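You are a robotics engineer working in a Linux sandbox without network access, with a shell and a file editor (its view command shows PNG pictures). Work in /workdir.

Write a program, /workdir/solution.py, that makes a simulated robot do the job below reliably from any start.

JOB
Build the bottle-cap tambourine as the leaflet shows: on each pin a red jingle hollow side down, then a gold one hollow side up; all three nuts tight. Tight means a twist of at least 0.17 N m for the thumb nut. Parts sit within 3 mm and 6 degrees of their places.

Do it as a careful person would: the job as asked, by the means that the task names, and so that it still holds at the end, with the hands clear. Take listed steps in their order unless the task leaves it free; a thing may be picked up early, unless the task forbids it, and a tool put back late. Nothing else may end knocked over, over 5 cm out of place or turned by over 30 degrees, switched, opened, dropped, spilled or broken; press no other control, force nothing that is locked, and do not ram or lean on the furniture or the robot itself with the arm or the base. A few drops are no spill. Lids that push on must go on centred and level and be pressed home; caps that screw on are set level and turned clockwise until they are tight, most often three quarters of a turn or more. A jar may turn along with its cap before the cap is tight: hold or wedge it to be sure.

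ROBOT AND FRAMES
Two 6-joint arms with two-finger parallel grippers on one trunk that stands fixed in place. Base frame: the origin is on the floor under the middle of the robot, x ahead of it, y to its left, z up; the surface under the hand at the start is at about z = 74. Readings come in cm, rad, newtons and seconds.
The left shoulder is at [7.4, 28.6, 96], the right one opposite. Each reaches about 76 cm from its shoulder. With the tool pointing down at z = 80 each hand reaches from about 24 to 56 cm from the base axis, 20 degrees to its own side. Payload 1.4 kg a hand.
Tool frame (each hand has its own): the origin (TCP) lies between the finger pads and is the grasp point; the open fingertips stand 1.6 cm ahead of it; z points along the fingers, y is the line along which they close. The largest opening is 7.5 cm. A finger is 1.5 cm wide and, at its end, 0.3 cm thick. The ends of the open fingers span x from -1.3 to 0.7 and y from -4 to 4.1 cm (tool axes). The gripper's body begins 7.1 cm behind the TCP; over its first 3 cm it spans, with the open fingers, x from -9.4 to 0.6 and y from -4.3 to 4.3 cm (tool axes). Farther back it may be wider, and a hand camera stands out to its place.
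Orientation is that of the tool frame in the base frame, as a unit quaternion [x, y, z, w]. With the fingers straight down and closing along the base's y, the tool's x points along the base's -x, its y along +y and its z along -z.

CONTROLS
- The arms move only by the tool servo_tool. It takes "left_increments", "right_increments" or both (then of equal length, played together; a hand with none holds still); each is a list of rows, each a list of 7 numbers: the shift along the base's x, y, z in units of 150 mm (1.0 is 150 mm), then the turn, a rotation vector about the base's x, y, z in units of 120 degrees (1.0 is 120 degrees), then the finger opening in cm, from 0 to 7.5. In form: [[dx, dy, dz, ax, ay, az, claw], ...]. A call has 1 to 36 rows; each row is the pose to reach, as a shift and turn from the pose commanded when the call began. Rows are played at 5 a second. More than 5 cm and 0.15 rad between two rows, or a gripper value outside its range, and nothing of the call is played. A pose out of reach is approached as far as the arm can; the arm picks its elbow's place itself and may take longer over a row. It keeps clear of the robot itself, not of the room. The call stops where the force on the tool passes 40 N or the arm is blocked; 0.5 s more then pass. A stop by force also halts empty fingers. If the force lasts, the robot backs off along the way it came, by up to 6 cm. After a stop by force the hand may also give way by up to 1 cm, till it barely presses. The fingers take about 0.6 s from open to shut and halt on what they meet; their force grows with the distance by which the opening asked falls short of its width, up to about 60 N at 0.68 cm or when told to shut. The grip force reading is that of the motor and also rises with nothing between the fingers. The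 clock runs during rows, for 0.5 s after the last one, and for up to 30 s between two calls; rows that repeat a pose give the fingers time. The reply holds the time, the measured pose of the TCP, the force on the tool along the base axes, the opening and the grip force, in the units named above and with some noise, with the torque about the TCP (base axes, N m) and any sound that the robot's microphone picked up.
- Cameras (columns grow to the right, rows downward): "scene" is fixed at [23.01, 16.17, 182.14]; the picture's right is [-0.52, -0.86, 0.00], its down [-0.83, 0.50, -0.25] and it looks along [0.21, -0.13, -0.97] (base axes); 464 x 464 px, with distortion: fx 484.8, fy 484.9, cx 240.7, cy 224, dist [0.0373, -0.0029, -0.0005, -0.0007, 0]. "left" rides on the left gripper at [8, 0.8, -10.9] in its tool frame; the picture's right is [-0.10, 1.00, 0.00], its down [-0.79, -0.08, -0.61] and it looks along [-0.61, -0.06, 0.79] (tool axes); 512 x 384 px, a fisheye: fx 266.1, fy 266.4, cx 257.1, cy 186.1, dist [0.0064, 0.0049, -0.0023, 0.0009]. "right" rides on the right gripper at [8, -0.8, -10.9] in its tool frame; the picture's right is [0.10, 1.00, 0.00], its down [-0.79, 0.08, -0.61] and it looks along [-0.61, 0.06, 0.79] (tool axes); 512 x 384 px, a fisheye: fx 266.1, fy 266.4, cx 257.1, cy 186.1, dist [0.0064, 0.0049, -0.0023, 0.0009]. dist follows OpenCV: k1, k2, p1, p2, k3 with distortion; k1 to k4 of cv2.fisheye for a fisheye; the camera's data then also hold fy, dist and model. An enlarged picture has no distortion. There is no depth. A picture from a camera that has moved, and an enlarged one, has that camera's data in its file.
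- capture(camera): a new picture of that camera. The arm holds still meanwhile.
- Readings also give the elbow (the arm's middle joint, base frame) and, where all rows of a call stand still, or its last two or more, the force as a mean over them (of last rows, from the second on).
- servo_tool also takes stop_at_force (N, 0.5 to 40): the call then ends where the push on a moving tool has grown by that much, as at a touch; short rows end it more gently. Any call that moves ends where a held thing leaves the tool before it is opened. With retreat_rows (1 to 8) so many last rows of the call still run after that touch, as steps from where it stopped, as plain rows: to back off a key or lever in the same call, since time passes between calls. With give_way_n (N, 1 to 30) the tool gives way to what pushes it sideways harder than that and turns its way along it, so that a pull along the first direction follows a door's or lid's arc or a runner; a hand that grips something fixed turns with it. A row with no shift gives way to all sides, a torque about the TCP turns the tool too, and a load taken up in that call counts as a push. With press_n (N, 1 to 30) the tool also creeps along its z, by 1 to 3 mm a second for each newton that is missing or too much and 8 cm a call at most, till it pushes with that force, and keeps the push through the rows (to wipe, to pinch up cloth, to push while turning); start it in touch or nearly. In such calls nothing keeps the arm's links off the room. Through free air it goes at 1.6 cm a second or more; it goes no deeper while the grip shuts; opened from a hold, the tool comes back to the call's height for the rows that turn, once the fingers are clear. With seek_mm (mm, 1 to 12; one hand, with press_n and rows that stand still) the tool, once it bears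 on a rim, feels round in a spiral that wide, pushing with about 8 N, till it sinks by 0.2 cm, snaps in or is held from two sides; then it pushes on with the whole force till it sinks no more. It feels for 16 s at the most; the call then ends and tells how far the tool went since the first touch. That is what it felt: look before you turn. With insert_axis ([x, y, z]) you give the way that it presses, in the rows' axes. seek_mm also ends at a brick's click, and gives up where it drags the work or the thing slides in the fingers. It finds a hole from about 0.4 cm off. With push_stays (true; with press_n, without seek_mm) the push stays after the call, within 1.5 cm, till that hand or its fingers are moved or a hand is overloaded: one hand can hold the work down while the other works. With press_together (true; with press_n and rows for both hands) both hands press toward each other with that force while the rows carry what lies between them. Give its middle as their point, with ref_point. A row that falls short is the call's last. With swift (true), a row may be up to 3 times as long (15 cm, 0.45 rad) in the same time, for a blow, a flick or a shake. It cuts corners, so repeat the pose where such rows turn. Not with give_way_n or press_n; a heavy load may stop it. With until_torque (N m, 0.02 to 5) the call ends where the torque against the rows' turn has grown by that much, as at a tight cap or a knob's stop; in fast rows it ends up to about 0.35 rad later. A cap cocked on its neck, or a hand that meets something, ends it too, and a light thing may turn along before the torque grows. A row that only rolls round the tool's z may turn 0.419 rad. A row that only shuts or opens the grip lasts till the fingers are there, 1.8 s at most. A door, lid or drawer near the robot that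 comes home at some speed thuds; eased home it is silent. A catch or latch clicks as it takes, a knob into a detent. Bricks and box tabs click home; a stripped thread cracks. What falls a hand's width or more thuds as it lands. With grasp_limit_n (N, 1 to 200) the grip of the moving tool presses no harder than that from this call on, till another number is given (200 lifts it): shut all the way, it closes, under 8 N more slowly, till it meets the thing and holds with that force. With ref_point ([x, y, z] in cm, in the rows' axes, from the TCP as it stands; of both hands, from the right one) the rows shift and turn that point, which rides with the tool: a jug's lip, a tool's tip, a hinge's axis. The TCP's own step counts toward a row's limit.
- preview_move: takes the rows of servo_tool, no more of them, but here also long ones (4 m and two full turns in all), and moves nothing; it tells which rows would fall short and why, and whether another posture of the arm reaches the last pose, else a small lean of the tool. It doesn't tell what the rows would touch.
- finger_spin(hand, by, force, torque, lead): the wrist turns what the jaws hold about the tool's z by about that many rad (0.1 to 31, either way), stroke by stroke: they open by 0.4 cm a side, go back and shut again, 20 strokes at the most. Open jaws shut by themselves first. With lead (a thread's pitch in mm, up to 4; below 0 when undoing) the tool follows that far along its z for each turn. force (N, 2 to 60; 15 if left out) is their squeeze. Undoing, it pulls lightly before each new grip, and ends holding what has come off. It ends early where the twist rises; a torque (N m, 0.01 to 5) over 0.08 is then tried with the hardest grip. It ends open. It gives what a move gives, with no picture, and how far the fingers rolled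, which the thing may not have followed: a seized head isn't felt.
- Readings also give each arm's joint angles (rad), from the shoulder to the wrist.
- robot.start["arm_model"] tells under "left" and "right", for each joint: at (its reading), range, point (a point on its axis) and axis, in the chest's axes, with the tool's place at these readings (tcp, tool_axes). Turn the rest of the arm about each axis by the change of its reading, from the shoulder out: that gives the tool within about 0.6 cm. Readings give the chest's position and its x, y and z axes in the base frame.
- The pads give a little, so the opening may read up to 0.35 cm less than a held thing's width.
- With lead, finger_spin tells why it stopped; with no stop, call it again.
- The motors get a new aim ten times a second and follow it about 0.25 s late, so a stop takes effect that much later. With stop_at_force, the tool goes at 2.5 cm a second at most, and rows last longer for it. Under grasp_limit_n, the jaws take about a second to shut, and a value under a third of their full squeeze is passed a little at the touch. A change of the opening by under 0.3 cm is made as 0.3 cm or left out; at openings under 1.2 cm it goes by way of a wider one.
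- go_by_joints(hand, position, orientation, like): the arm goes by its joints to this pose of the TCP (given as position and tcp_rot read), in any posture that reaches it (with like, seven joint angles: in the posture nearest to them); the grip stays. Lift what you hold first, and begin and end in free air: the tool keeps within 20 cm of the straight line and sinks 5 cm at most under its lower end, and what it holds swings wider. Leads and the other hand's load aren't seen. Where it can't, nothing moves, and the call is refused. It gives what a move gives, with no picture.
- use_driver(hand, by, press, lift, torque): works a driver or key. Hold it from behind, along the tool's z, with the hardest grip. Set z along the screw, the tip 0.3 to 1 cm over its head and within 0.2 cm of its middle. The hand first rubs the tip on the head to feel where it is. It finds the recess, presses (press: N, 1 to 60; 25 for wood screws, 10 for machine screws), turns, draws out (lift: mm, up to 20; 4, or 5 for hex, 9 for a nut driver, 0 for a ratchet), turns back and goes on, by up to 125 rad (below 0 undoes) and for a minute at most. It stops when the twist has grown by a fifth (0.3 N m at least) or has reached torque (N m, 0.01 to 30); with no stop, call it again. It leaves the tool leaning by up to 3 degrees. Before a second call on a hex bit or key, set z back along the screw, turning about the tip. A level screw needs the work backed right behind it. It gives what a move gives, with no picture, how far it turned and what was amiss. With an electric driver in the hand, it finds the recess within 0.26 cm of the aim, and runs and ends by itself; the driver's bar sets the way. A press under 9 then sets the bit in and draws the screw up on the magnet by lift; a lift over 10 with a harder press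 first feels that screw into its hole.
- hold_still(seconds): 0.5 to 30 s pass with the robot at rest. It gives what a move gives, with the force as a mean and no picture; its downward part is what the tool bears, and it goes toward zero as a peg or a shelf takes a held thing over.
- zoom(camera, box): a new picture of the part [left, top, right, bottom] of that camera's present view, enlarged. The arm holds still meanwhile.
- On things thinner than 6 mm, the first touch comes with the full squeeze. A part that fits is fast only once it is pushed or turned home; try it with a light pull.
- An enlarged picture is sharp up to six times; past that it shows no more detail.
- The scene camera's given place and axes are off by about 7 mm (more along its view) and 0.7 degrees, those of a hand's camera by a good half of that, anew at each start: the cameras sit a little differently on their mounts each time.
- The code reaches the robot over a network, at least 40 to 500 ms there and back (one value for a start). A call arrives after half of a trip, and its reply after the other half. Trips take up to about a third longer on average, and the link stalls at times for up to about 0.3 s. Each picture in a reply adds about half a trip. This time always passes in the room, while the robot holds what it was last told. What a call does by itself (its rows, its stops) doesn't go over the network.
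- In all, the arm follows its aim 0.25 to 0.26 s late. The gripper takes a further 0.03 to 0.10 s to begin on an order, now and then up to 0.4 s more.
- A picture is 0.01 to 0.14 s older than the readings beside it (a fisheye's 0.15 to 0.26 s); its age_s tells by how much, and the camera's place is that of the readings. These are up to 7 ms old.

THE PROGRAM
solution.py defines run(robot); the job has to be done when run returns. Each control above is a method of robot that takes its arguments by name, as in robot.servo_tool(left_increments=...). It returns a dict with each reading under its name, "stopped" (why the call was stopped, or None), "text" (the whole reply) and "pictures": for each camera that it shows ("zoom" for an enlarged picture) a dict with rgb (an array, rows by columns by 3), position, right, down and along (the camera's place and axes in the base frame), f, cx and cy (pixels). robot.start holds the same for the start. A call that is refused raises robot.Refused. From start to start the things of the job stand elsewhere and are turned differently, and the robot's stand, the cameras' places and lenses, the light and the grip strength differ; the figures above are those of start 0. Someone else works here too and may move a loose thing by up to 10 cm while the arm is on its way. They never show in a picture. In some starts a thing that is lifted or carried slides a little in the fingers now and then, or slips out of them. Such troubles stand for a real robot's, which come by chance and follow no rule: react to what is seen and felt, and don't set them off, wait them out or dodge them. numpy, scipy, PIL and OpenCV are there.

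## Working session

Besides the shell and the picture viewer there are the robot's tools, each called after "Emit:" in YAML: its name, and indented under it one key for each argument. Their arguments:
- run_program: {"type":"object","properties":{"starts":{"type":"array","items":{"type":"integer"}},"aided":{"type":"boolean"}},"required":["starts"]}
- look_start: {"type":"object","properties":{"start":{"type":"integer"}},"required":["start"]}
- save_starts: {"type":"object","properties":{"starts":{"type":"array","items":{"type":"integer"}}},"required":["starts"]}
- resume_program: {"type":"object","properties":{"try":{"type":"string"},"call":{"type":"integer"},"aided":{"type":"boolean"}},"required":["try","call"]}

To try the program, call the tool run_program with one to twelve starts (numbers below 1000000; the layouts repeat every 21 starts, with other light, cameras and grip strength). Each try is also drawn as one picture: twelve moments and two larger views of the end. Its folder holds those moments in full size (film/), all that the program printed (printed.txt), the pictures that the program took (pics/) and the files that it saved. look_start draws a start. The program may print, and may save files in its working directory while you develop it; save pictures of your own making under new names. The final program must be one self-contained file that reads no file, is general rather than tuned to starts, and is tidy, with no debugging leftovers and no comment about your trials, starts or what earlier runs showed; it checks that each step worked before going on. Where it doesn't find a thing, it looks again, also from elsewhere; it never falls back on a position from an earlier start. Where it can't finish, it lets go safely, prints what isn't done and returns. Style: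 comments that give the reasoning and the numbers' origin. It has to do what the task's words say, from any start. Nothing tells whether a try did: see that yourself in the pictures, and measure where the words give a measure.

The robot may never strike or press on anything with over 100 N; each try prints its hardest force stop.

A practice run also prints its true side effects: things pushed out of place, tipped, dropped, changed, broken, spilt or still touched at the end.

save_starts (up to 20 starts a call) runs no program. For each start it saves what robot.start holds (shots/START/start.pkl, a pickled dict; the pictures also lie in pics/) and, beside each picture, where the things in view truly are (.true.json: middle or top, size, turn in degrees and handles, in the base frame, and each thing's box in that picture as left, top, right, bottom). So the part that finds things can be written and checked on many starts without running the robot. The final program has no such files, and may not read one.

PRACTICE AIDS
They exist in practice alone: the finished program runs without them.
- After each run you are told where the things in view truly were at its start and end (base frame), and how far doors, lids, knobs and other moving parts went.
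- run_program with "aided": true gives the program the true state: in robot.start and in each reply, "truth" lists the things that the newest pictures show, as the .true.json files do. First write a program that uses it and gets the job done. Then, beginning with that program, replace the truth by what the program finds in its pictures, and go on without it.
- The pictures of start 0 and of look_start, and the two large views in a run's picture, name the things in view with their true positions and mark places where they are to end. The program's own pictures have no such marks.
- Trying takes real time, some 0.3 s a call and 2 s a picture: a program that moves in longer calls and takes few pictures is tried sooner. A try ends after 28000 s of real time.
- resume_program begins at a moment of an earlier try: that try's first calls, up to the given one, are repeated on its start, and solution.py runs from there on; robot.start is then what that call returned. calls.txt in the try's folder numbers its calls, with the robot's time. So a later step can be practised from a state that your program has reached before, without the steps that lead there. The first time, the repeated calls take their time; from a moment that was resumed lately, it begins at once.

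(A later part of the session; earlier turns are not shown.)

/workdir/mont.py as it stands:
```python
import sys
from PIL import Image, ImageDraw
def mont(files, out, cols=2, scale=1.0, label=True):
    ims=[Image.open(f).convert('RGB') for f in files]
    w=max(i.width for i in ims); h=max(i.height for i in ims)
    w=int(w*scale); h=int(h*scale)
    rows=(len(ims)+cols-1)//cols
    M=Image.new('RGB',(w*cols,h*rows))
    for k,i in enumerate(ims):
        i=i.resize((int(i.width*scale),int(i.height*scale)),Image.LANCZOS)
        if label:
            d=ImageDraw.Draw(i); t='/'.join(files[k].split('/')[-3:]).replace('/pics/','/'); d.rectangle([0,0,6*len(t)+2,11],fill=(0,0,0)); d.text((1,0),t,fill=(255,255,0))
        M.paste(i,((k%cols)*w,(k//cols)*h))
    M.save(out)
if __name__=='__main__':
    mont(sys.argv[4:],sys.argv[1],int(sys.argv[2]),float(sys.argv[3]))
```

View /workdir/tmp/a.png

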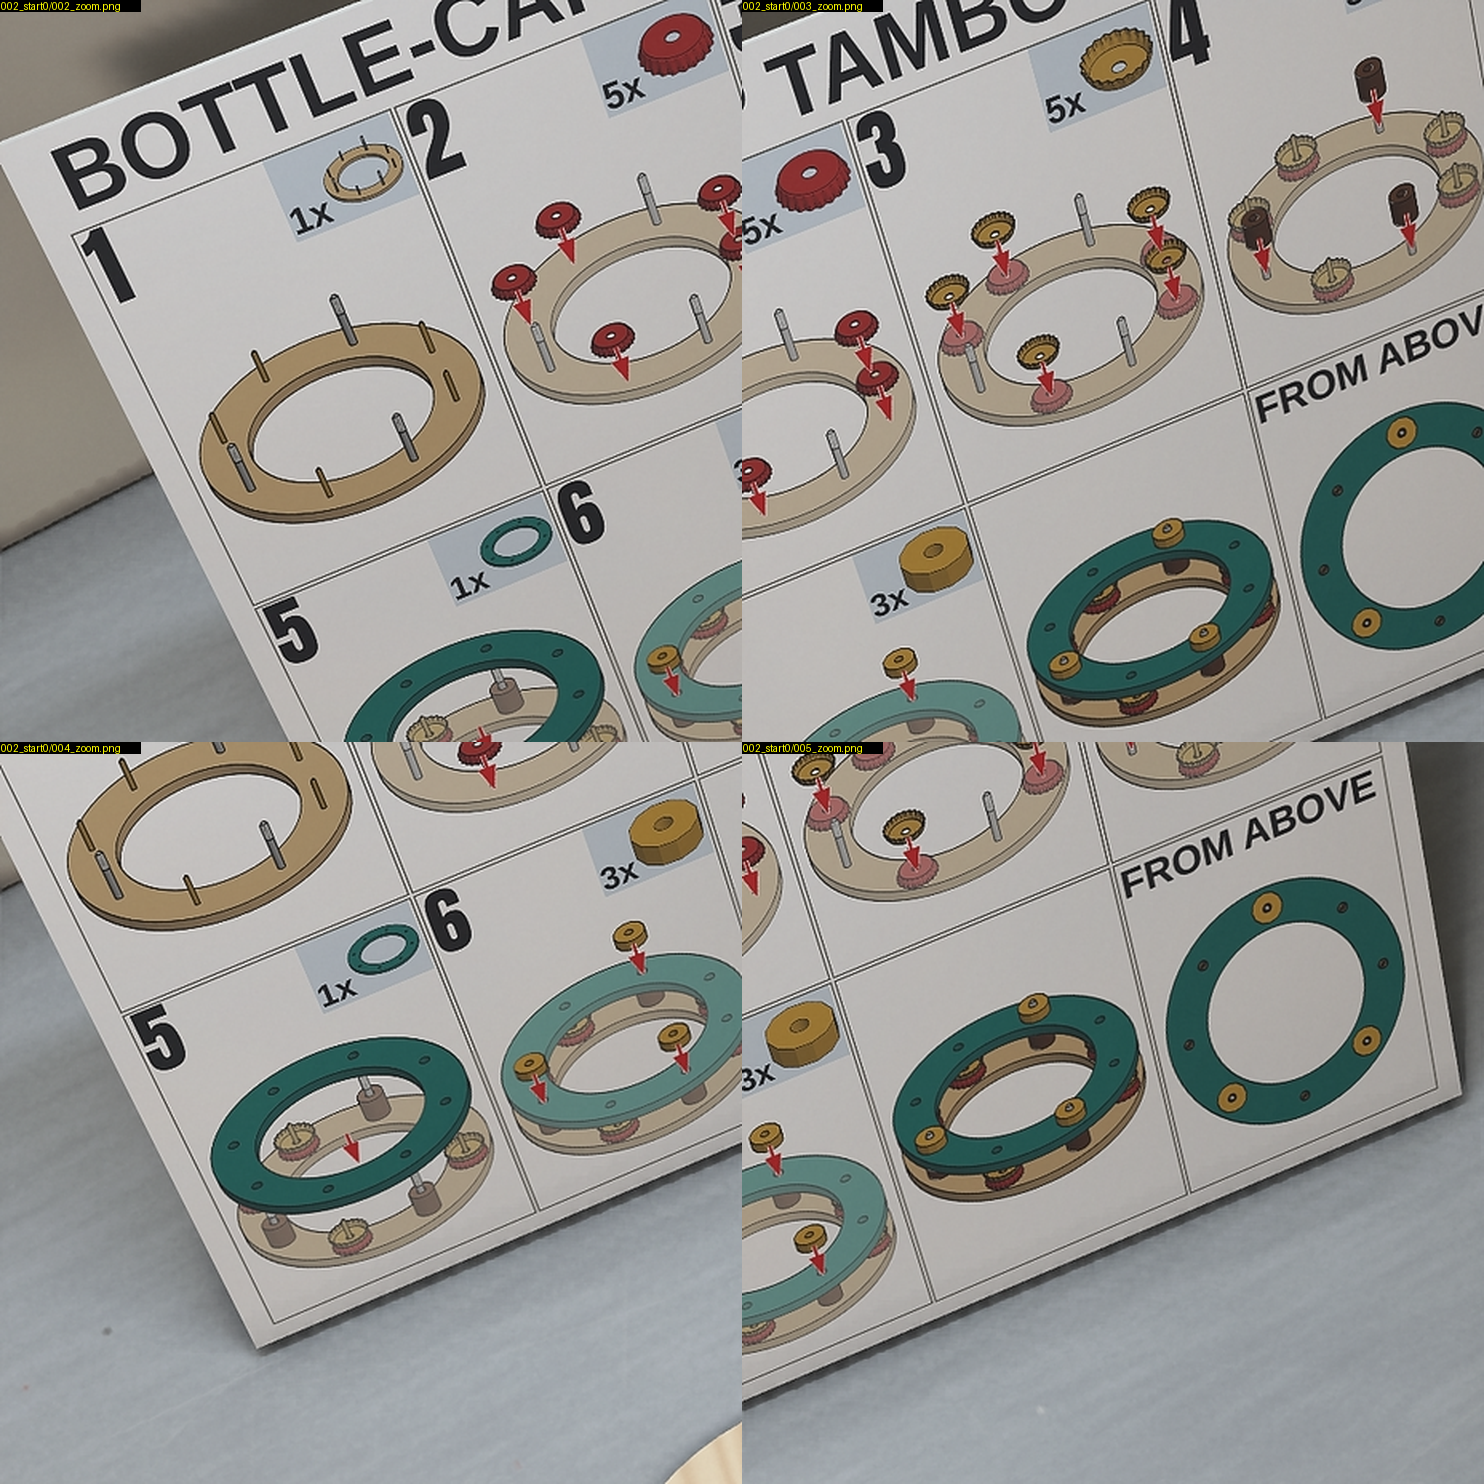

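View /workdir/tmp/b.png

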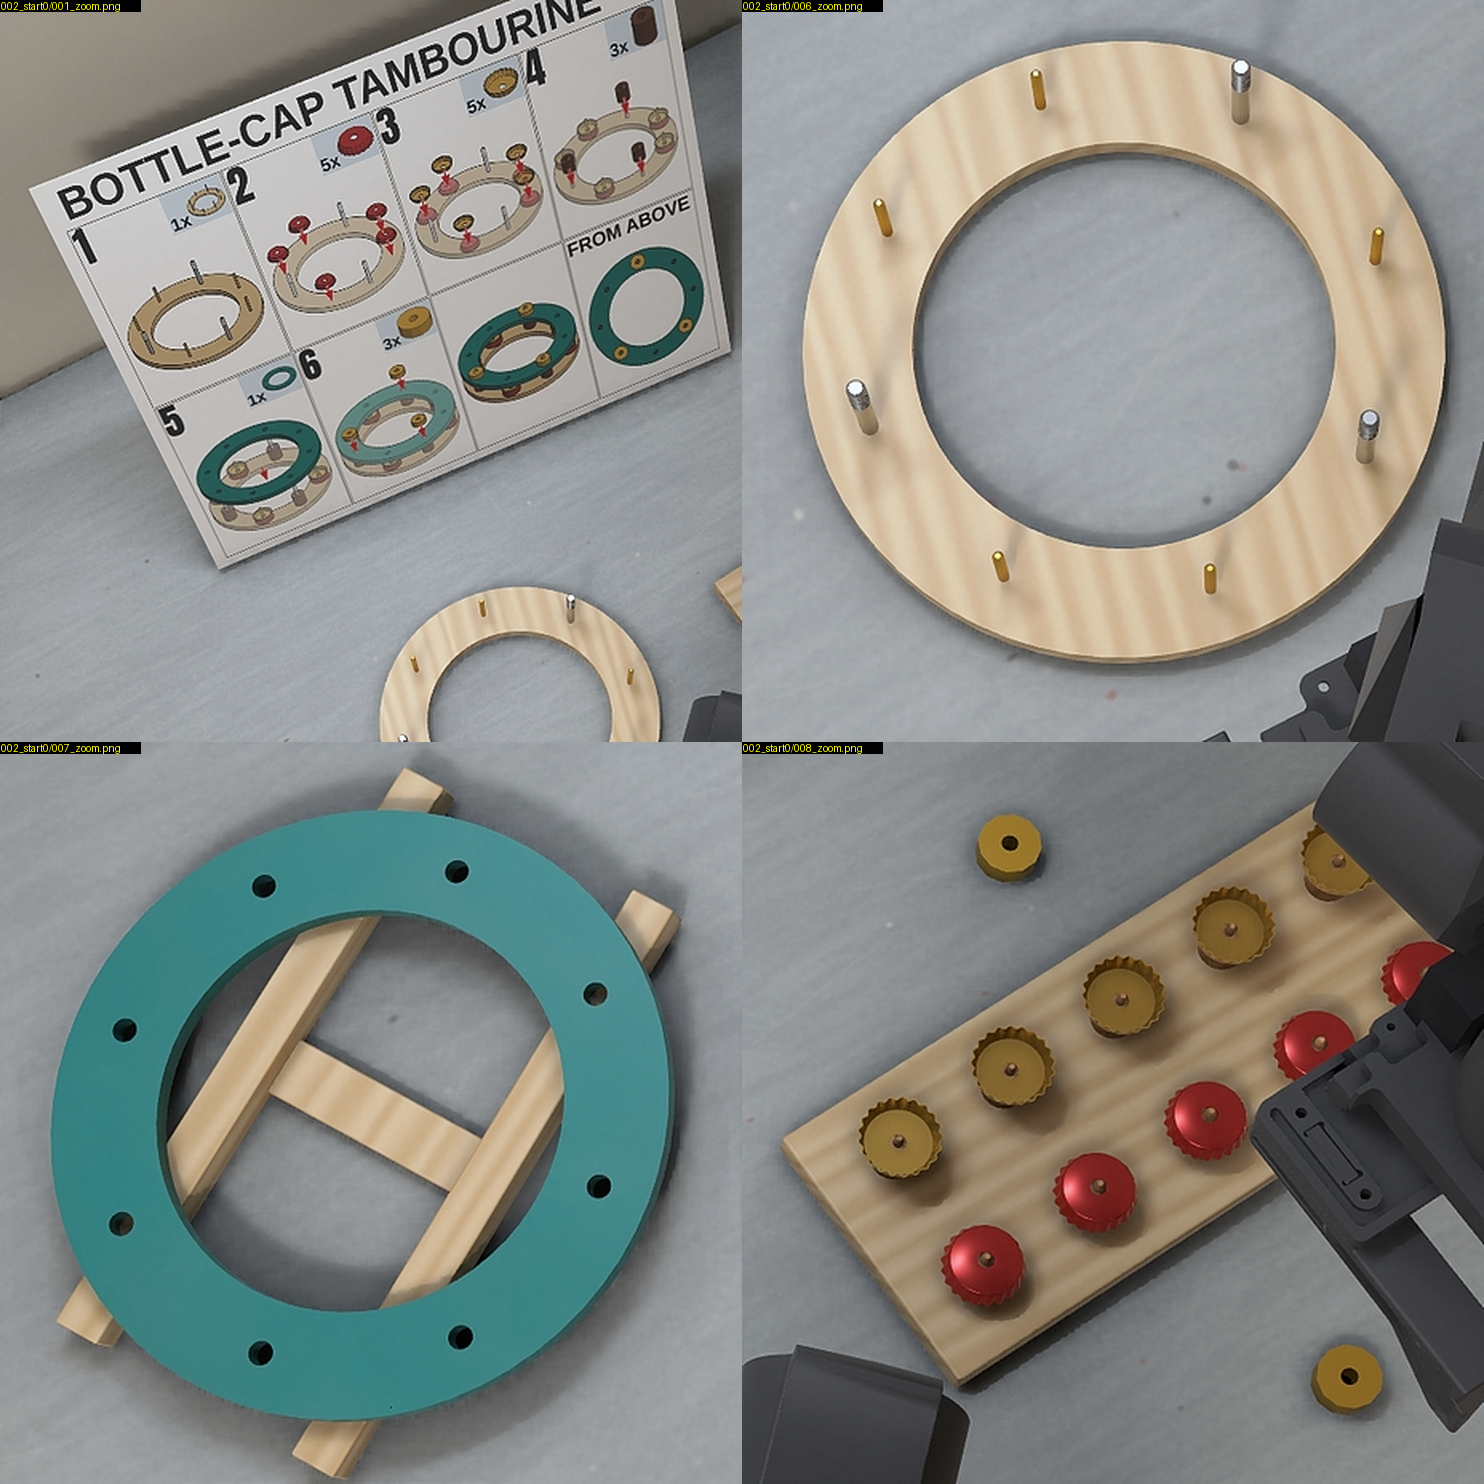

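```bash
cd /workdir; python3 mont.py tmp/a.png 4 1.0 $(for i in 0 1 2 3 4 5 6 7 8 9 10 11; do echo shots/$i/pics/000_scene.png; done); python3 mont.py tmp/b.png 4 1.0 $(for i in 12 13 14 15 16 17 18 19; do echo shots/$i/pics/000_scene.png; done)
python3 - <<'EOF'
import json,pickle
for i in range(20):
    th={}
    for c in ('scene','left','right'):
        for t in json.load(open(f'shots/{i}/pics/000_{c}.true.json'))['things']:
            th[(t['name'],tuple(t['centre']))]=t
    s=pickle.load(open(f'shots/{i}/start.pkl','rb'))
    print('---',i,s['left_position'],s['right_position'],s['chest position'], s['pictures']['scene']['position'], s['pictures']['scene']['f'], s['pictures']['scene']['rgb'].shape, s['pictures']['left']['f'], s['pictures']['left']['rgb'].shape)
    by={}
    for (n,c),t in th.items(): by.setdefault(n,[]).append(t)
    for n,l in by.items():
        if 'jingle' in n: print('  ',n,len(l),l[0]['size'],l[0]['centre'],l[-1]['centre'])
        else: print('  ',n,len(l),l[0]['size'],[(t['centre'],t['yaw']) if 'hoop' in n else t['centre'][:2] for t in l])
EOF
```

```text
--- 0 [26.54, 5.83, 95.65] [30.77, -25.01, 95.48] [0.0, -0.01, 96.0] [ 23.01  16.17 182.14] 484.8 (464, 464, 3) 266.1 (384, 512, 3)
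   pinned hoop 1 [20.0, 20.0, 5.3] [([52.3, 3.3, 76.6], -12.0)]
   teal hoop 1 [20.0, 20.0, 0.9] [([54.9, 36.7, 75.9], -49.0)]
   red jingle 5 [3.2, 3.2, 0.6] [45.5, -17.6, 76.5] [46.6, -38.3, 76.5]
   gold jingle 5 [3.2, 3.2, 0.7] [51.1, -17.3, 77.0] [52.2, -38.1, 77.0]
   spacer bead 3 [2.0, 2.0, 2.2] [[38.1, 19.0], [33.8, 28.8], [29.4, 42.8]]
   thumb nut 1 [2.5, 2.5, 0.9] [[59.9, -28.4]]
--- 1 [27.25, -1.83, 95.78] [17.18, -54.16, 95.41] [-0.01, 0.02, 96.01] [ 22.1  -16.74 182.96] 448.0 (464, 464, 3) 266.1 (384, 512, 3)
   pinned hoop 1 [20.0, 20.0, 5.3] [([49.0, -9.2, 76.6], 162.0)]
   teal hoop 1 [20.0, 20.0, 0.9] [([48.3, 18.7, 75.9], -93.0)]
   red jingle 5 [3.2, 3.2, 0.6] [44.1, -32.4, 76.5] [51.6, -51.8, 76.5]
   gold jingle 5 [3.2, 3.2, 0.7] [49.3, -30.4, 77.0] [56.8, -49.8, 77.0]
   spacer bead 3 [2.0, 2.0, 2.2] [[31.2, 0.9], [26.9, 12.0], [29.1, 20.1]]
   thumb nut 1 [2.5, 2.5, 0.9] [[25.4, -14.3]]
--- 2 [27.12, 3.23, 95.54] [34.8, -27.5, 95.55] [-0.0, 0.0, 96.01] [ 14.68  65.18 154.56] 511.3 (464, 464, 3) 266.1 (384, 512, 3)
   pinned hoop 1 [20.0, 20.0, 5.3] [([47.2, 4.2, 76.6], -81.0)]
   teal hoop 1 [20.0, 20.0, 0.9] [([49.8, 28.9, 75.9], -91.0)]
   red jingle 5 [3.2, 3.2, 0.6] [48.5, -14.8, 76.5] [49.3, -35.6, 76.5]
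   gold jingle 5 [3.2, 3.2, 0.7] [54.1, -14.6, 77.0] [54.9, -35.4, 77.0]
   spacer bead 3 [2.0, 2.0, 2.2] [[34.3, 26.6], [47.6, 43.1], [31.4, -3.7]]
   thumb nut 1 [2.5, 2.5, 0.9] [[68.5, -33.6]]
--- 3 [28.64, 42.14, 97.48] [33.67, -20.54, 95.56] [-0.0, -0.0, 96.0] [ -2.51 116.85 127.04] 632.4 (464, 464, 3) 266.1 (384, 512, 3)
   pinned hoop 1 [20.0, 20.0, 5.3] [([55.8, 6.4, 76.6], 96.0)]
   teal hoop 1 [20.0, 20.0, 0.9] [([46.5, 32.8, 75.9], -88.0)]
   red jingle 5 [3.2, 3.2, 0.6] [41.0, -10.3, 76.5] [41.6, -31.1, 76.5]
   gold jingle 5 [3.2, 3.2, 0.7] [46.6, -10.2, 77.0] [47.2, -31.0, 77.0]
   spacer bead 3 [2.0, 2.0, 2.2] [[41.8, 14.2], [36.4, 10.9], [30.6, 45.2]]
   thumb nut 1 [2.5, 2.5, 0.9] [[28.5, -18.2]]
--- 4 [35.7, 16.82, 95.56] [26.3, -45.7, 101.12] [-0.0, -0.0, 96.01] [ 25.99  -7.8  187.57] 429.4 (464, 464, 3) 266.1 (384, 512, 3)
   pinned hoop 1 [20.0, 20.0, 5.3] [([48.1, 12.4, 76.6], 8.0)]
   teal hoop 1 [20.0, 20.0, 0.9] [([50.9, 38.2, 75.9], -105.0)]
   red jingle 5 [3.2, 3.2, 0.6] [46.5, -12.5, 76.5] [49.0, -33.2, 76.5]
   gold jingle 5 [3.2, 3.2, 0.7] [52.1, -11.9, 77.0] [54.5, -32.5, 77.0]
   spacer bead 3 [2.0, 2.0, 2.2] [[27.7, 33.4], [32.8, 22.7], [32.9, 0.6]]
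   thumb nut 1 [2.5, 2.5, 0.9] [[47.6, -44.4]]
--- 5 [26.64, 6.23, 95.57] [37.74, -23.59, 95.53] [0.0, -0.0, 96.01] [ 13.15  86.39 113.17] 554.4 (464, 464, 3) 266.1 (384, 512, 3)
   pinned hoop 1 [20.0, 20.0, 5.3] [([52.7, 5.6, 76.6], 111.0)]
   teal hoop 1 [20.0, 20.0, 0.9] [([54.3, 31.6, 75.9], -97.0)]
   red jingle 5 [3.2, 3.2, 0.6] [44.3, -18.7, 76.5] [35.7, -37.7, 76.5]
   gold jingle 5 [3.2, 3.2, 0.7] [49.4, -21.0, 77.0] [40.8, -40.0, 77.0]
   spacer bead 3 [2.0, 2.0, 2.2] [[31.7, 13.5], [32.6, 2.9], [37.3, 26.7]]
   thumb nut 1 [2.5, 2.5, 0.9] [[53.7, -47.5]]
--- 6 [26.79, 5.94, 98.01] [30.45, -24.95, 95.51] [-0.02, 0.0, 96.0] [-35.99  82.05 156.72] 628.9 (464, 464, 3) 266.1 (384, 512, 3)
   pinned hoop 1 [20.0, 20.0, 5.3] [([53.2, 0.0, 76.6], 90.0)]
   teal hoop 1 [20.0, 20.0, 0.9] [([45.4, 25.5, 75.9], -61.0)]
   red jingle 5 [3.2, 3.2, 0.6] [39.3, -21.0, 76.5] [39.6, -41.8, 76.5]
   gold jingle 5 [3.2, 3.2, 0.7] [44.9, -21.0, 77.0] [45.2, -41.8, 77.0]
   spacer bead 3 [2.0, 2.0, 2.2] [[37.5, -0.7], [28.4, 12.0], [27.7, 44.9]]
   thumb nut 1 [2.5, 2.5, 0.9] [[31.8, -15.2]]
--- 7 [27.25, 1.34, 95.72] [28.37, -27.42, 101.71] [0.0, -0.01, 96.02] [ -2.52 -38.31 208.36] 615.0 (464, 464, 3) 266.1 (384, 512, 3)
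   pinned hoop 1 [20.0, 20.0, 5.3] [([43.4, -4.0, 76.6], 0.0)]
   teal hoop 1 [20.0, 20.0, 0.9] [([36.8, 26.0, 75.9], -90.0)]
   red jingle 5 [3.2, 3.2, 0.6] [39.0, -27.0, 76.5] [34.9, -47.4, 76.5]
   gold jingle 5 [3.2, 3.2, 0.7] [44.5, -28.1, 77.0] [40.4, -48.5, 77.0]
   spacer bead 3 [2.0, 2.0, 2.2] [[27.3, 3.1], [25.3, 11.1], [21.1, 8.1]]
   thumb nut 1 [2.5, 2.5, 0.9] [[28.3, -15.2]]
--- 8 [26.03, 7.47, 98.85] [31.21, -11.31, 98.3] [0.0, -0.01, 95.99] [  6.35  92.93 114.96] 565.5 (464, 464, 3) 266.1 (384, 512, 3)
   pinned hoop 1 [20.0, 20.0, 5.3] [([42.0, 7.8, 76.6], 166.0)]
   teal hoop 1 [20.0, 20.0, 0.9] [([50.3, 34.9, 75.9], -80.0)]
   red jingle 5 [3.2, 3.2, 0.6] [46.9, -16.9, 76.5] [49.1, -37.6, 76.5]
   gold jingle 5 [3.2, 3.2, 0.7] [52.4, -16.3, 77.0] [54.7, -37.0, 77.0]
   spacer bead 3 [2.0, 2.0, 2.2] [[40.7, 51.4], [31.0, 35.6], [57.9, 6.5]]
   thumb nut 1 [2.5, 2.5, 0.9] [[38.0, -26.5]]
--- 9 [26.77, 5.78, 95.52] [36.33, -21.76, 95.5] [-0.0, 0.01, 95.99] [ 23.71  22.92 183.2 ] 527.7 (464, 464, 3) 266.1 (384, 512, 3)
   pinned hoop 1 [20.0, 20.0, 5.3] [([50.5, 5.1, 76.6], -87.0)]
   teal hoop 1 [20.0, 20.0, 0.9] [([57.4, 38.0, 75.9], -47.0)]
   red jingle 5 [3.2, 3.2, 0.6] [56.6, -12.2, 76.5] [47.2, -30.7, 76.5]
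   gold jingle 5 [3.2, 3.2, 0.7] [61.6, -14.7, 77.0] [52.2, -33.3, 77.0]
   spacer bead 3 [2.0, 2.0, 2.2] [[60.4, 19.7], [35.3, 20.7], [36.1, 13.8]]
   thumb nut 1 [2.5, 2.5, 0.9] [[49.4, -45.2]]
--- 10 [28.95, 16.64, 102.19] [31.52, -10.77, 95.61] [-0.02, -0.01, 95.99] [ -4.09  78.68 139.9 ] 499.1 (464, 464, 3) 266.1 (384, 512, 3)
   pinned hoop 1 [20.0, 20.0, 5.3] [([48.2, 12.6, 76.6], -168.0)]
   teal hoop 1 [20.0, 20.0, 0.9] [([47.8, 41.0, 75.9], -73.0)]
   red jingle 5 [3.2, 3.2, 0.6] [37.2, -11.8, 76.5] [43.8, -31.5, 76.5]
   gold jingle 5 [3.2, 3.2, 0.7] [42.5, -10.0, 77.0] [49.1, -29.7, 77.0]
   spacer bead 3 [2.0, 2.0, 2.2] [[30.3, 34.0], [29.3, 55.0], [29.9, 26.8]]
   thumb nut 1 [2.5, 2.5, 0.9] [[28.0, -5.8]]
--- 11 [26.19, 7.27, 98.83] [23.02, -49.8, 95.31] [-0.01, 0.02, 96.0] [1.0000e-02 9.3580e+01 1.7981e+02] 596.0 (464, 464, 3) 266.1 (384, 512, 3)
   pinned hoop 1 [20.0, 20.0, 5.3] [([52.9, -0.2, 76.6], 94.0)]
   teal hoop 1 [20.0, 20.0, 0.9] [([42.9, 24.0, 75.9], -94.0)]
   red jingle 5 [3.2, 3.2, 0.6] [55.1, -16.7, 76.5] [52.3, -37.3, 76.5]
   gold jingle 5 [3.2, 3.2, 0.7] [60.6, -17.5, 77.0] [57.8, -38.1, 77.0]
   spacer bead 3 [2.0, 2.0, 2.2] [[28.5, 41.1], [31.6, 49.5], [40.0, 39.1]]
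   thumb nut 1 [2.5, 2.5, 0.9] [[31.1, -16.8]]
--- 12 [26.28, 6.69, 99.8] [24.92, -48.49, 95.27] [0.01, -0.02, 95.99] [ 30.73  19.57 181.66] 426.3 (464, 464, 3) 266.1 (384, 512, 3)
   pinned hoop 1 [20.0, 20.0, 5.3] [([54.0, 1.6, 76.6], -92.0)]
   teal hoop 1 [20.0, 20.0, 0.9] [([61.2, 29.4, 75.9], -86.0)]
   red jingle 5 [3.2, 3.2, 0.6] [49.9, -19.1, 76.5] [58.9, -37.9, 76.5]
   gold jingle 5 [3.2, 3.2, 0.7] [55.0, -16.7, 77.0] [63.9, -35.5, 77.0]
   spacer bead 3 [2.0, 2.0, 2.2] [[45.3, 28.3], [37.6, 31.9], [34.7, 22.6]]
   thumb nut 1 [2.5, 2.5, 0.9] [[37.4, -13.0]]
--- 13 [32.68, 7.85, 95.53] [31.2, -24.15, 95.48] [-0.01, 0.01, 96.01] [  1.83  82.62 118.7 ] 532.7 (464, 464, 3) 266.1 (384, 512, 3)
   pinned hoop 1 [20.0, 20.0, 5.3] [([48.6, 0.6, 76.6], -91.0)]
   teal hoop 1 [20.0, 20.0, 0.9] [([47.6, 25.9, 75.9], -116.0)]
   red jingle 5 [3.2, 3.2, 0.6] [45.4, -15.1, 76.5] [44.1, -35.8, 76.5]
   gold jingle 5 [3.2, 3.2, 0.7] [51.0, -15.5, 77.0] [49.7, -36.2, 77.0]
   spacer bead 3 [2.0, 2.0, 2.2] [[31.4, 32.9], [27.6, 40.6], [33.6, -3.6]]
   thumb nut 1 [2.5, 2.5, 0.9] [[34.5, 9.2]]
--- 14 [26.77, 4.28, 95.68] [34.11, -20.32, 97.99] [-0.01, 0.0, 96.0] [ 34.59  35.18 177.64] 444.0 (464, 464, 3) 266.1 (384, 512, 3)
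   pinned hoop 1 [20.0, 20.0, 5.3] [([60.2, 6.4, 76.6], 36.0)]
   teal hoop 1 [20.0, 20.0, 0.9] [([63.0, 34.7, 75.9], -81.0)]
   red jingle 5 [3.2, 3.2, 0.6] [47.3, -13.3, 76.5] [48.4, -34.1, 76.5]
   gold jingle 5 [3.2, 3.2, 0.7] [52.9, -13.0, 77.0] [53.9, -33.8, 77.0]
   spacer bead 3 [2.0, 2.0, 2.2] [[47.4, 25.2], [40.2, 45.3], [40.8, 18.8]]
   thumb nut 1 [2.5, 2.5, 0.9] [[62.8, -40.3]]
--- 15 [27.24, 0.03, 98.61] [19.46, -51.68, 100.66] [0.0, -0.01, 96.0] [  3.86 -40.28 210.5 ] 575.0 (464, 464, 3) 266.1 (384, 512, 3)
   pinned hoop 1 [20.0, 20.0, 5.3] [([55.6, -3.4, 76.6], 7.0)]
   teal hoop 1 [20.0, 20.0, 0.9] [([52.3, 24.1, 75.9], -91.0)]
   red jingle 5 [3.2, 3.2, 0.6] [45.7, -27.7, 76.5] [46.4, -48.5, 76.5]
   gold jingle 5 [3.2, 3.2, 0.7] [51.3, -27.5, 77.0] [52.0, -48.3, 77.0]
   spacer bead 3 [2.0, 2.0, 2.2] [[30.1, 15.8], [36.1, -3.1], [30.4, 28.5]]
   thumb nut 1 [2.5, 2.5, 0.9] [[39.2, -16.2]]
--- 16 [26.97, -2.1, 95.78] [17.72, -53.87, 95.34] [-0.0, -0.0, 96.01] [  4.97  -4.98 217.14] 556.9 (464, 464, 3) 266.1 (384, 512, 3)
   pinned hoop 1 [20.0, 20.0, 5.3] [([52.6, -11.0, 76.6], -80.0)]
   teal hoop 1 [20.0, 20.0, 0.9] [([65.0, 21.1, 75.9], -98.0)]
   red jingle 5 [3.2, 3.2, 0.6] [46.2, -31.3, 76.5] [44.5, -52.0, 76.5]
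   gold jingle 5 [3.2, 3.2, 0.7] [51.7, -31.7, 77.0] [50.0, -52.5, 77.0]
   spacer bead 3 [2.0, 2.0, 2.2] [[49.2, 12.0], [56.6, 4.6], [39.0, 30.6]]
   thumb nut 1 [2.5, 2.5, 0.9] [[71.6, -53.1]]
--- 17 [31.38, 11.93, 95.51] [34.87, -18.24, 95.55] [-0.0, 0.0, 96.0] [ -6.99  80.33 120.48] 543.9 (464, 464, 3) 266.1 (384, 512, 3)
   pinned hoop 1 [20.0, 20.0, 5.3] [([44.7, 5.5, 76.6], -6.0)]
   teal hoop 1 [20.0, 20.0, 0.9] [([49.8, 34.8, 75.9], -75.0)]
   red jingle 5 [3.2, 3.2, 0.6] [44.9, -14.7, 76.5] [45.7, -35.4, 76.5]
   gold jingle 5 [3.2, 3.2, 0.7] [50.5, -14.4, 77.0] [51.3, -35.2, 77.0]
   spacer bead 3 [2.0, 2.0, 2.2] [[33.5, 29.6], [30.8, 21.6], [27.3, 26.3]]
   thumb nut 1 [2.5, 2.5, 0.9] [[58.4, -39.7]]
--- 18 [26.7, 4.5, 98.86] [22.9, -49.75, 99.11] [-0.0, -0.01, 96.03] [ 33.81 -16.89 188.87] 493.5 (464, 464, 3) 266.1 (384, 512, 3)
   pinned hoop 1 [20.0, 20.0, 5.3] [([55.1, 1.0, 76.6], 93.0)]
   teal hoop 1 [20.0, 20.0, 0.9] [([62.7, 24.5, 75.9], -88.0)]
   red jingle 5 [3.2, 3.2, 0.6] [49.1, -26.3, 76.5] [47.5, -47.1, 76.5]
   gold jingle 5 [3.2, 3.2, 0.7] [54.7, -26.8, 77.0] [53.1, -47.5, 77.0]
   spacer bead 3 [2.0, 2.0, 2.2] [[47.7, 27.4], [58.3, 42.3], [38.6, -13.7]]
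   thumb nut 1 [2.5, 2.5, 0.9] [[68.4, -13.5]]
--- 19 [26.54, 7.37, 99.62] [30.88, -24.48, 102.51] [0.0, 0.0, 95.99] [ 22.34  18.85 180.67] 503.3 (464, 464, 3) 266.1 (384, 512, 3)
   pinned hoop 1 [20.0, 20.0, 5.3] [([51.5, 3.1, 76.6], -66.0)]
   teal hoop 1 [20.0, 20.0, 0.9] [([50.8, 37.3, 75.9], -74.0)]
   red jingle 5 [3.2, 3.2, 0.6] [47.8, -17.5, 76.5] [48.9, -38.2, 76.5]
   gold jingle 5 [3.2, 3.2, 0.7] [53.4, -17.2, 77.0] [54.5, -37.9, 77.0]
   spacer bead 3 [2.0, 2.0, 2.2] [[44.3, 21.5], [34.9, 42.8], [29.0, 20.0]]
   thumb nut 1 [2.5, 2.5, 0.9] [[68.3, -30.4]]
```

View /workdir/tmp/a.png

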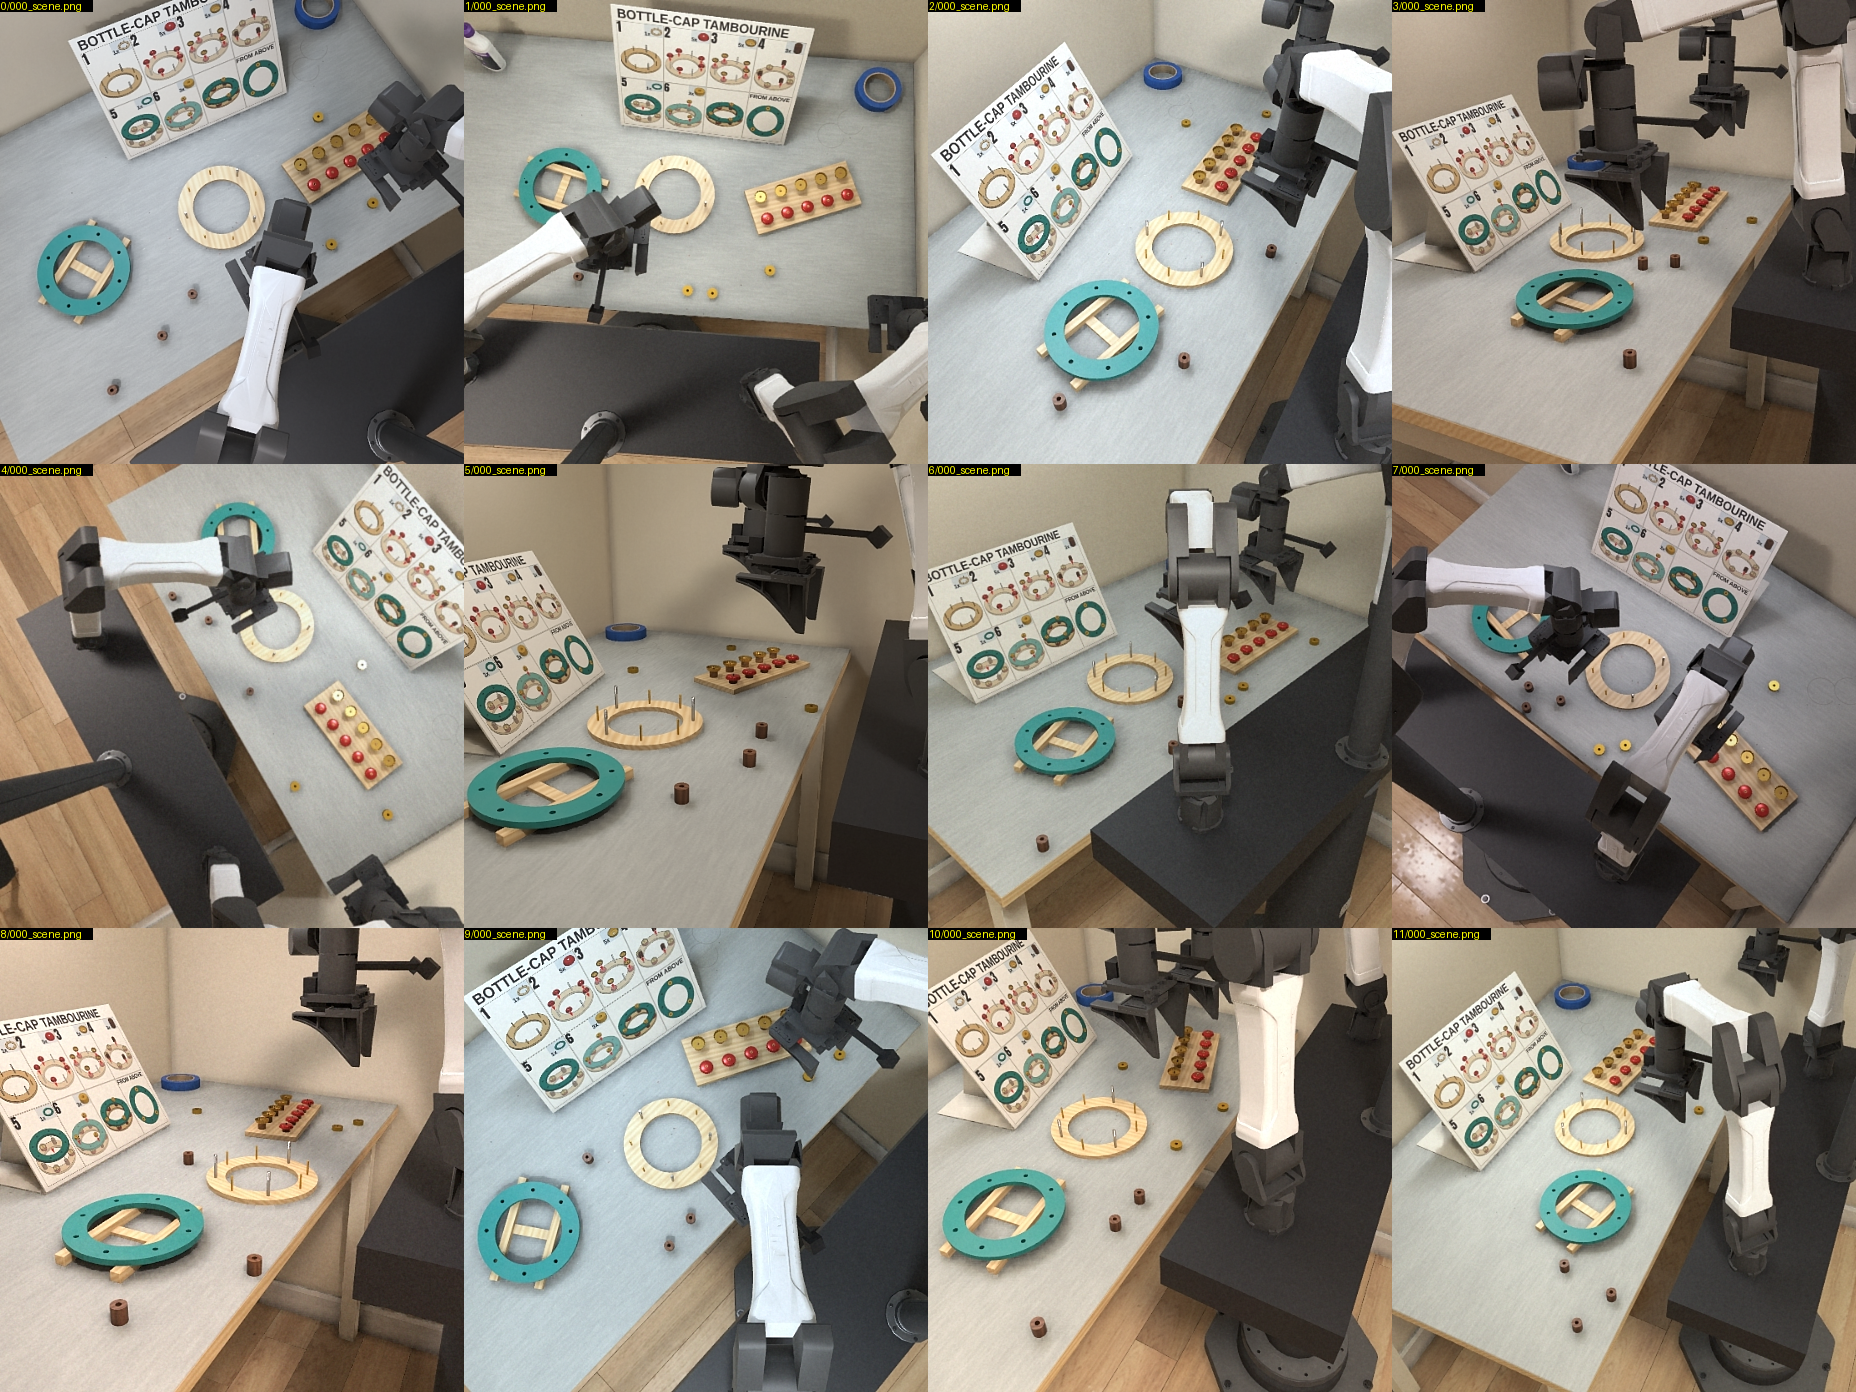

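View /workdir/tmp/b.png

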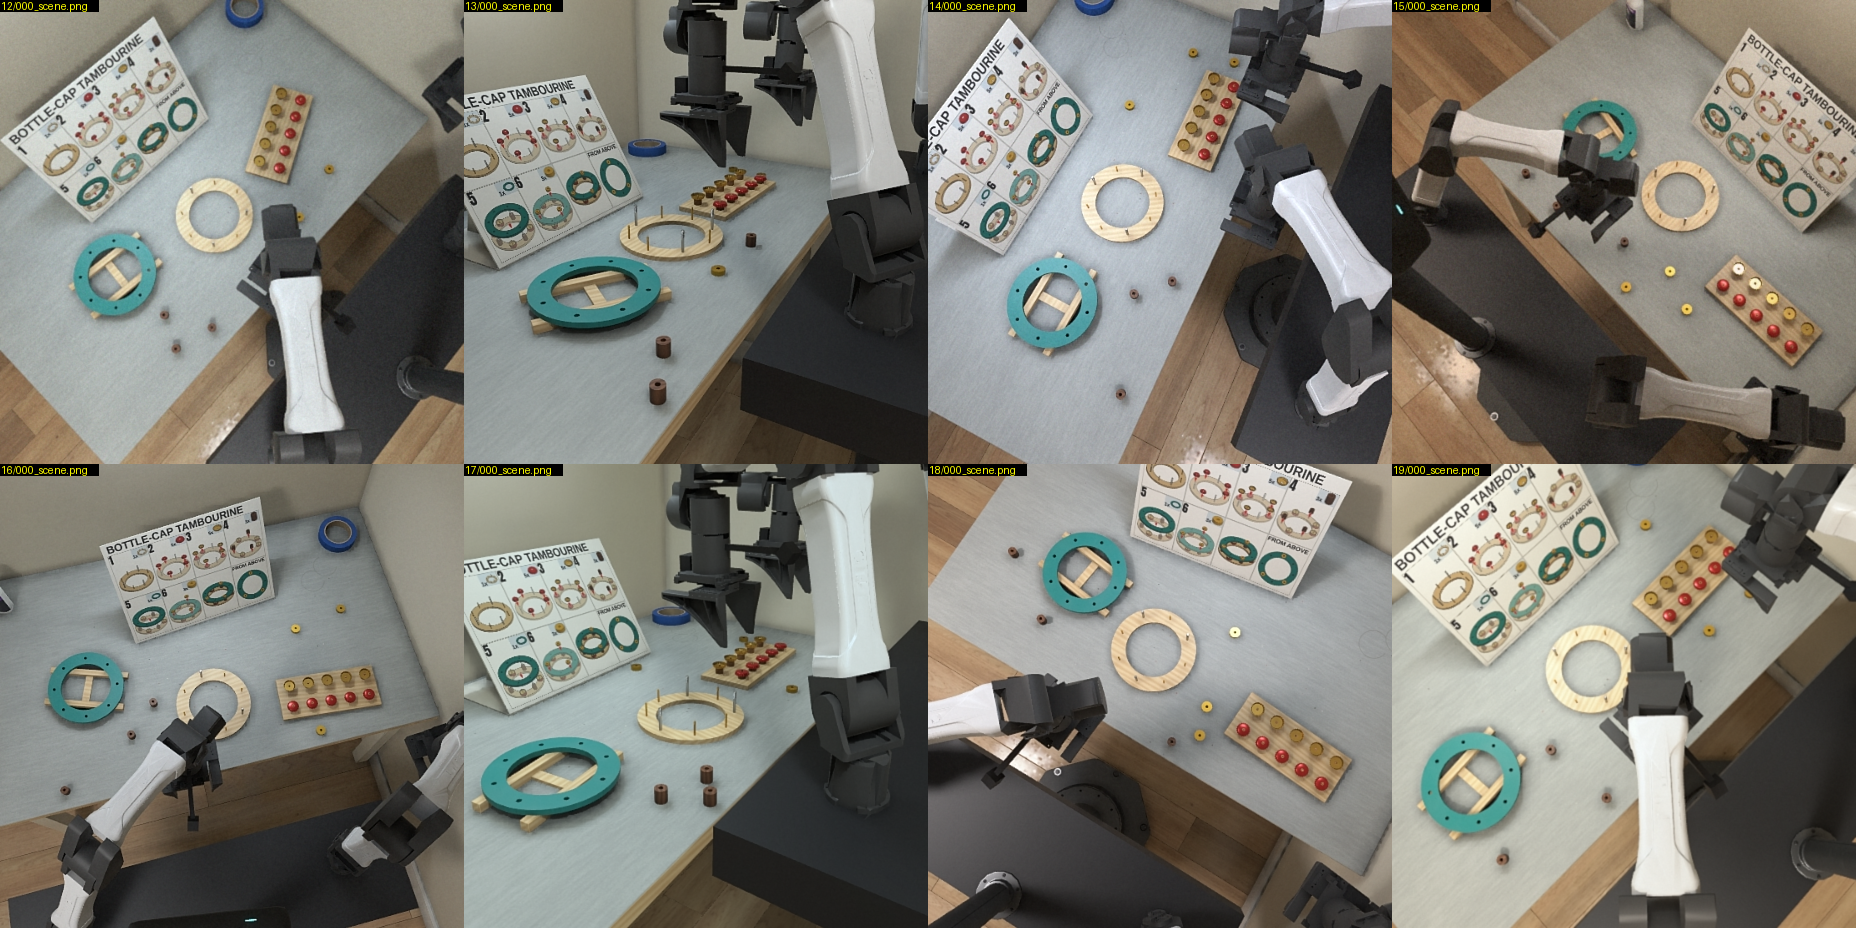

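```bash
cd /workdir; cat > solution.py <<'EOF'
import numpy as np, pickle, time, os
from scipy.spatial.transform import Rotation as Rot
def run(robot):
    print(os.getcwd(), os.listdir('.'), os.path.exists('/workdir/mont.py'), os.cpu_count())
    print([a for a in dir(robot) if not a.startswith('_')])
    s = robot.start
    t0=time.time()
    def show(r,h='right'):
        print(round(time.time()-t0,2), r['t'], r[h+'_position'], r[h+'_tcp_rot'], r[h+'_joint angles'], r[h+'_force'], r[h+'_width'], r['stopped'], list(r['pictures']))
    show(s)
    def mv(d,n=1,w=7.5,hold=0):
        d=np.array(d,float)
        rows=[[*(d*(k+1)/n/15),0,0,0,w] for k in range(n)]
        rows+= [rows[-1]]*hold
        r=robot.servo_tool(right_increments=rows); show(r); return r
    r=mv([10,10,-10],8)
    print(r['text']); print({k:v for k,v in r.items() if k not in('pictures','text','truth')})
    r=robot.hold_still(seconds=1); show(r)
    for k in range(8): mv([0.1,0,0])
    for k in range(8): mv([-0.1,0,0])
    for k in range(6): mv([0,0.1,0])
    for k in range(6): mv([0,-0.1,0])
    for k in range(8): mv([0,0,0.1])
    for k in range(8): mv([0,0,-0.1])
    r=robot.capture(camera='right'); show(r); print({k:v for k,v in r['pictures']['right'].items() if k!='rgb'})
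    r=robot.zoom(camera='right',box=[128,90,384,282]); show(r); print({k:(v if k!='rgb' else v.shape) for k,v in r['pictures']['zoom'].items()})
    mv([0,0,0],1,3.2,3)
    r=robot.capture(camera='right'); show(r)
    r=robot.zoom(camera='right',box=[128,90,384,282]); show(r)
    mv([0,0,0],1,0,3)
    r=robot.capture(camera='right'); show(r)
    r=robot.zoom(camera='right',box=[192,138,320,234]); show(r)
    r=robot.zoom(camera='scene',box=[230,90,410,270]); show(r)
    r=robot.preview_move(right_increments=[[1,0,0,0,0,0,0],[2,0,0,0,0,0,0]]); print(r)
EOF
```

```text
(no output)
```

Emit:
run_program:
  starts: [0]

```text
start 0: the program crashed; ended at 47 s after 47 calls; force stops 0; side effects: none; picture: runs/003_start0/film.png
truly, at the start (base frame, cm): pinned hoop middle [52.3, 3.3, 76.6], turned -12.0 degrees; teal hoop middle [54.9, 36.7, 75.9], turned -49.0 degrees; red jingle middle [45.5, -17.6, 76.5], turned -87.0 degrees; gold jingle middle [51.1, -17.3, 77.0], turned -87.0 degrees; red jingle middle [45.8, -22.8, 76.5], turned -64.0 degrees; gold jingle middle [51.4, -22.5, 77.0], turned -64.0 degrees; red jingle middle [46.1, -27.9, 76.5], turned -41.0 degrees; gold jingle middle [51.6, -27.7, 77.0], turned -41.0 degrees; red jingle middle [46.3, -33.1, 76.5], turned -18.0 degrees; gold jingle middle [51.9, -32.9, 77.0], turned -18.0 degrees; red jingle middle [46.6, -38.3, 76.5], turned 5.0 degrees; gold jingle middle [52.2, -38.1, 77.0], turned 5.0 degrees; spacer bead middle [38.1, 19.0, 75.1], turned 92.0 degrees; spacer bead middle [33.8, 28.8, 75.1], turned -78.0 degrees; spacer bead middle [29.4, 42.8, 75.1], turned 142.0 degrees; thumb nut middle [59.9, -28.4, 74.4], turned -130.0 degrees
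truly, at the end (base frame, cm): pinned hoop middle [52.3, 3.3, 76.6], turned -12.0 degrees; teal hoop middle [54.9, 36.7, 75.9], turned -49.0 degrees; red jingle middle [45.5, -17.6, 76.5], turned -87.0 degrees; gold jingle middle [51.1, -17.3, 77.0], turned -87.0 degrees; red jingle middle [45.8, -22.8, 76.5], turned -64.0 degrees; gold jingle middle [51.4, -22.5, 77.0], turned -64.0 degrees; red jingle middle [46.1, -27.9, 76.5], turned -41.0 degrees; gold jingle middle [51.6, -27.7, 77.0], turned -41.0 degrees; red jingle middle [46.3, -33.1, 76.5], turned -18.0 degrees; gold jingle middle [51.9, -32.9, 77.0], turned -18.0 degrees; red jingle middle [46.6, -38.3, 76.5], turned 5.0 degrees; gold jingle middle [52.2, -38.1, 77.0], turned 5.0 degrees; spacer bead middle [38.1, 19.0, 75.1], turned 92.0 degrees; spacer bead middle [33.8, 28.8, 75.1], turned -78.0 degrees; spacer bead middle [29.4, 42.8, 75.1], turned 142.0 degrees; thumb nut middle [35.1, -27.4, 74.4], turned -86.0 degrees
34.8 [40.78, -14.9, 85.45] [0.001, 1.0, -0.004, -0.002] [0.37, 0.653, 0.0, 1.459, 1.035, 1.578, 0.372] [2.6, 1.1, -1.1] 7.5 None []
27.19 35.8 [40.77, -14.91, 85.46] [0.001, 1.0, -0.004, -0.002] [0.37, 0.653, 0.0, 1.459, 1.035, 1.578, 0.372] [2.4, 1.2, -0.8] 7.5 None []
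27.77 36.7 [40.75, -14.88, 85.48] [0.001, 1.0, -0.004, -0.002] [0.372, 0.653, 0.0, 1.459, 1.035, 1.578, 0.372] [2.9, 0.6, -1.1] 7.5 None []
28.36 37.6 [40.63, -14.91, 85.52] [0.001, 1.0, -0.005, -0.004] [0.372, 0.653, 0.0, 1.459, 1.04, 1.578, 0.372] [1.2, 0.4, -1.5] 7.5 None []
28.98 38.6 [40.63, -14.94, 85.54] [0.001, 1.0, -0.005, -0.004] [0.37, 0.653, 0.0, 1.459, 1.042, 1.578, 0.372] [1.2, 0.6, -1.8] 7.5 None []
29.56 39.6 [40.63, -14.94, 85.54] [0.001, 1.0, -0.005, -0.004] [0.37, 0.653, 0.0, 1.459, 1.042, 1.578, 0.372] [1.4, 0.5, -1.4] 7.5 None []
30.2 40.6 [40.66, -14.95, 85.54] [0.001, 1.0, -0.005, -0.004] [0.37, 0.653, 0.0, 1.459, 1.04, 1.578, 0.372] [2.4, 0.0, -0.9] 7.5 None []
31.39 41.5 [40.66, -14.91, 85.54] [0.001, 1.0, -0.005, -0.004] [0.37, 0.653, 0.0, 1.459, 1.04, 1.578, 0.372] [3.1, 1.6, -0.1] 7.5 None []
32.01 42.5 [40.68, -14.93, 85.52] [0.001, 1.0, -0.004, -0.004] [0.37, 0.653, 0.0, 1.459, 1.04, 1.578, 0.372] [2.0, 0.5, -1.1] 7.5 None []
32.56 43.4 [40.68, -14.93, 85.53] [0.001, 1.0, -0.004, -0.004] [0.37, 0.653, 0.0, 1.459, 1.04, 1.578, 0.372] [1.9, 1.2, -0.5] 7.5 None []
33.21 44.4 [40.71, -14.9, 85.51] [0.001, 1.0, -0.004, -0.003] [0.37, 0.653, 0.0, 1.459, 1.038, 1.578, 0.372] [3.7, 1.0, 0.3] 7.5 None []
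33.74 45.3 [40.71, -14.88, 85.5] [0.001, 1.0, -0.004, -0.003] [0.372, 0.653, 0.0, 1.459, 1.038, 1.578, 0.372] [4.3, 2.5, -0.6] 7.5 None []
34.28 46.3 [40.82, -14.88, 85.48] [0.001, 1.0, -0.003, -0.001] [0.37, 0.653, 0.0, 1.461, 1.033, 1.578, 0.372] [5.6, 2.6, 0.8] 7.5 None []
Traceback (most recent call last):
  File "solution.py", line 25, in run
    r=robot.capture(camera='right'); show(r); print({k:v for k,v in r['pictures']['right'].items() if k!='rgb'})
                                     ~~~~^^^
  File "solution.py", line 9, in show
    print(round(time.time()-t0,2), r['t'], r[h+'_position'], r[h+'_tcp_rot'], r[h+'_joint angles'], r[h+'_force'], r[h+'_width'], r['stopped'], list(r['pictures']))
                                   ~^^^^^
KeyError: 't'
```

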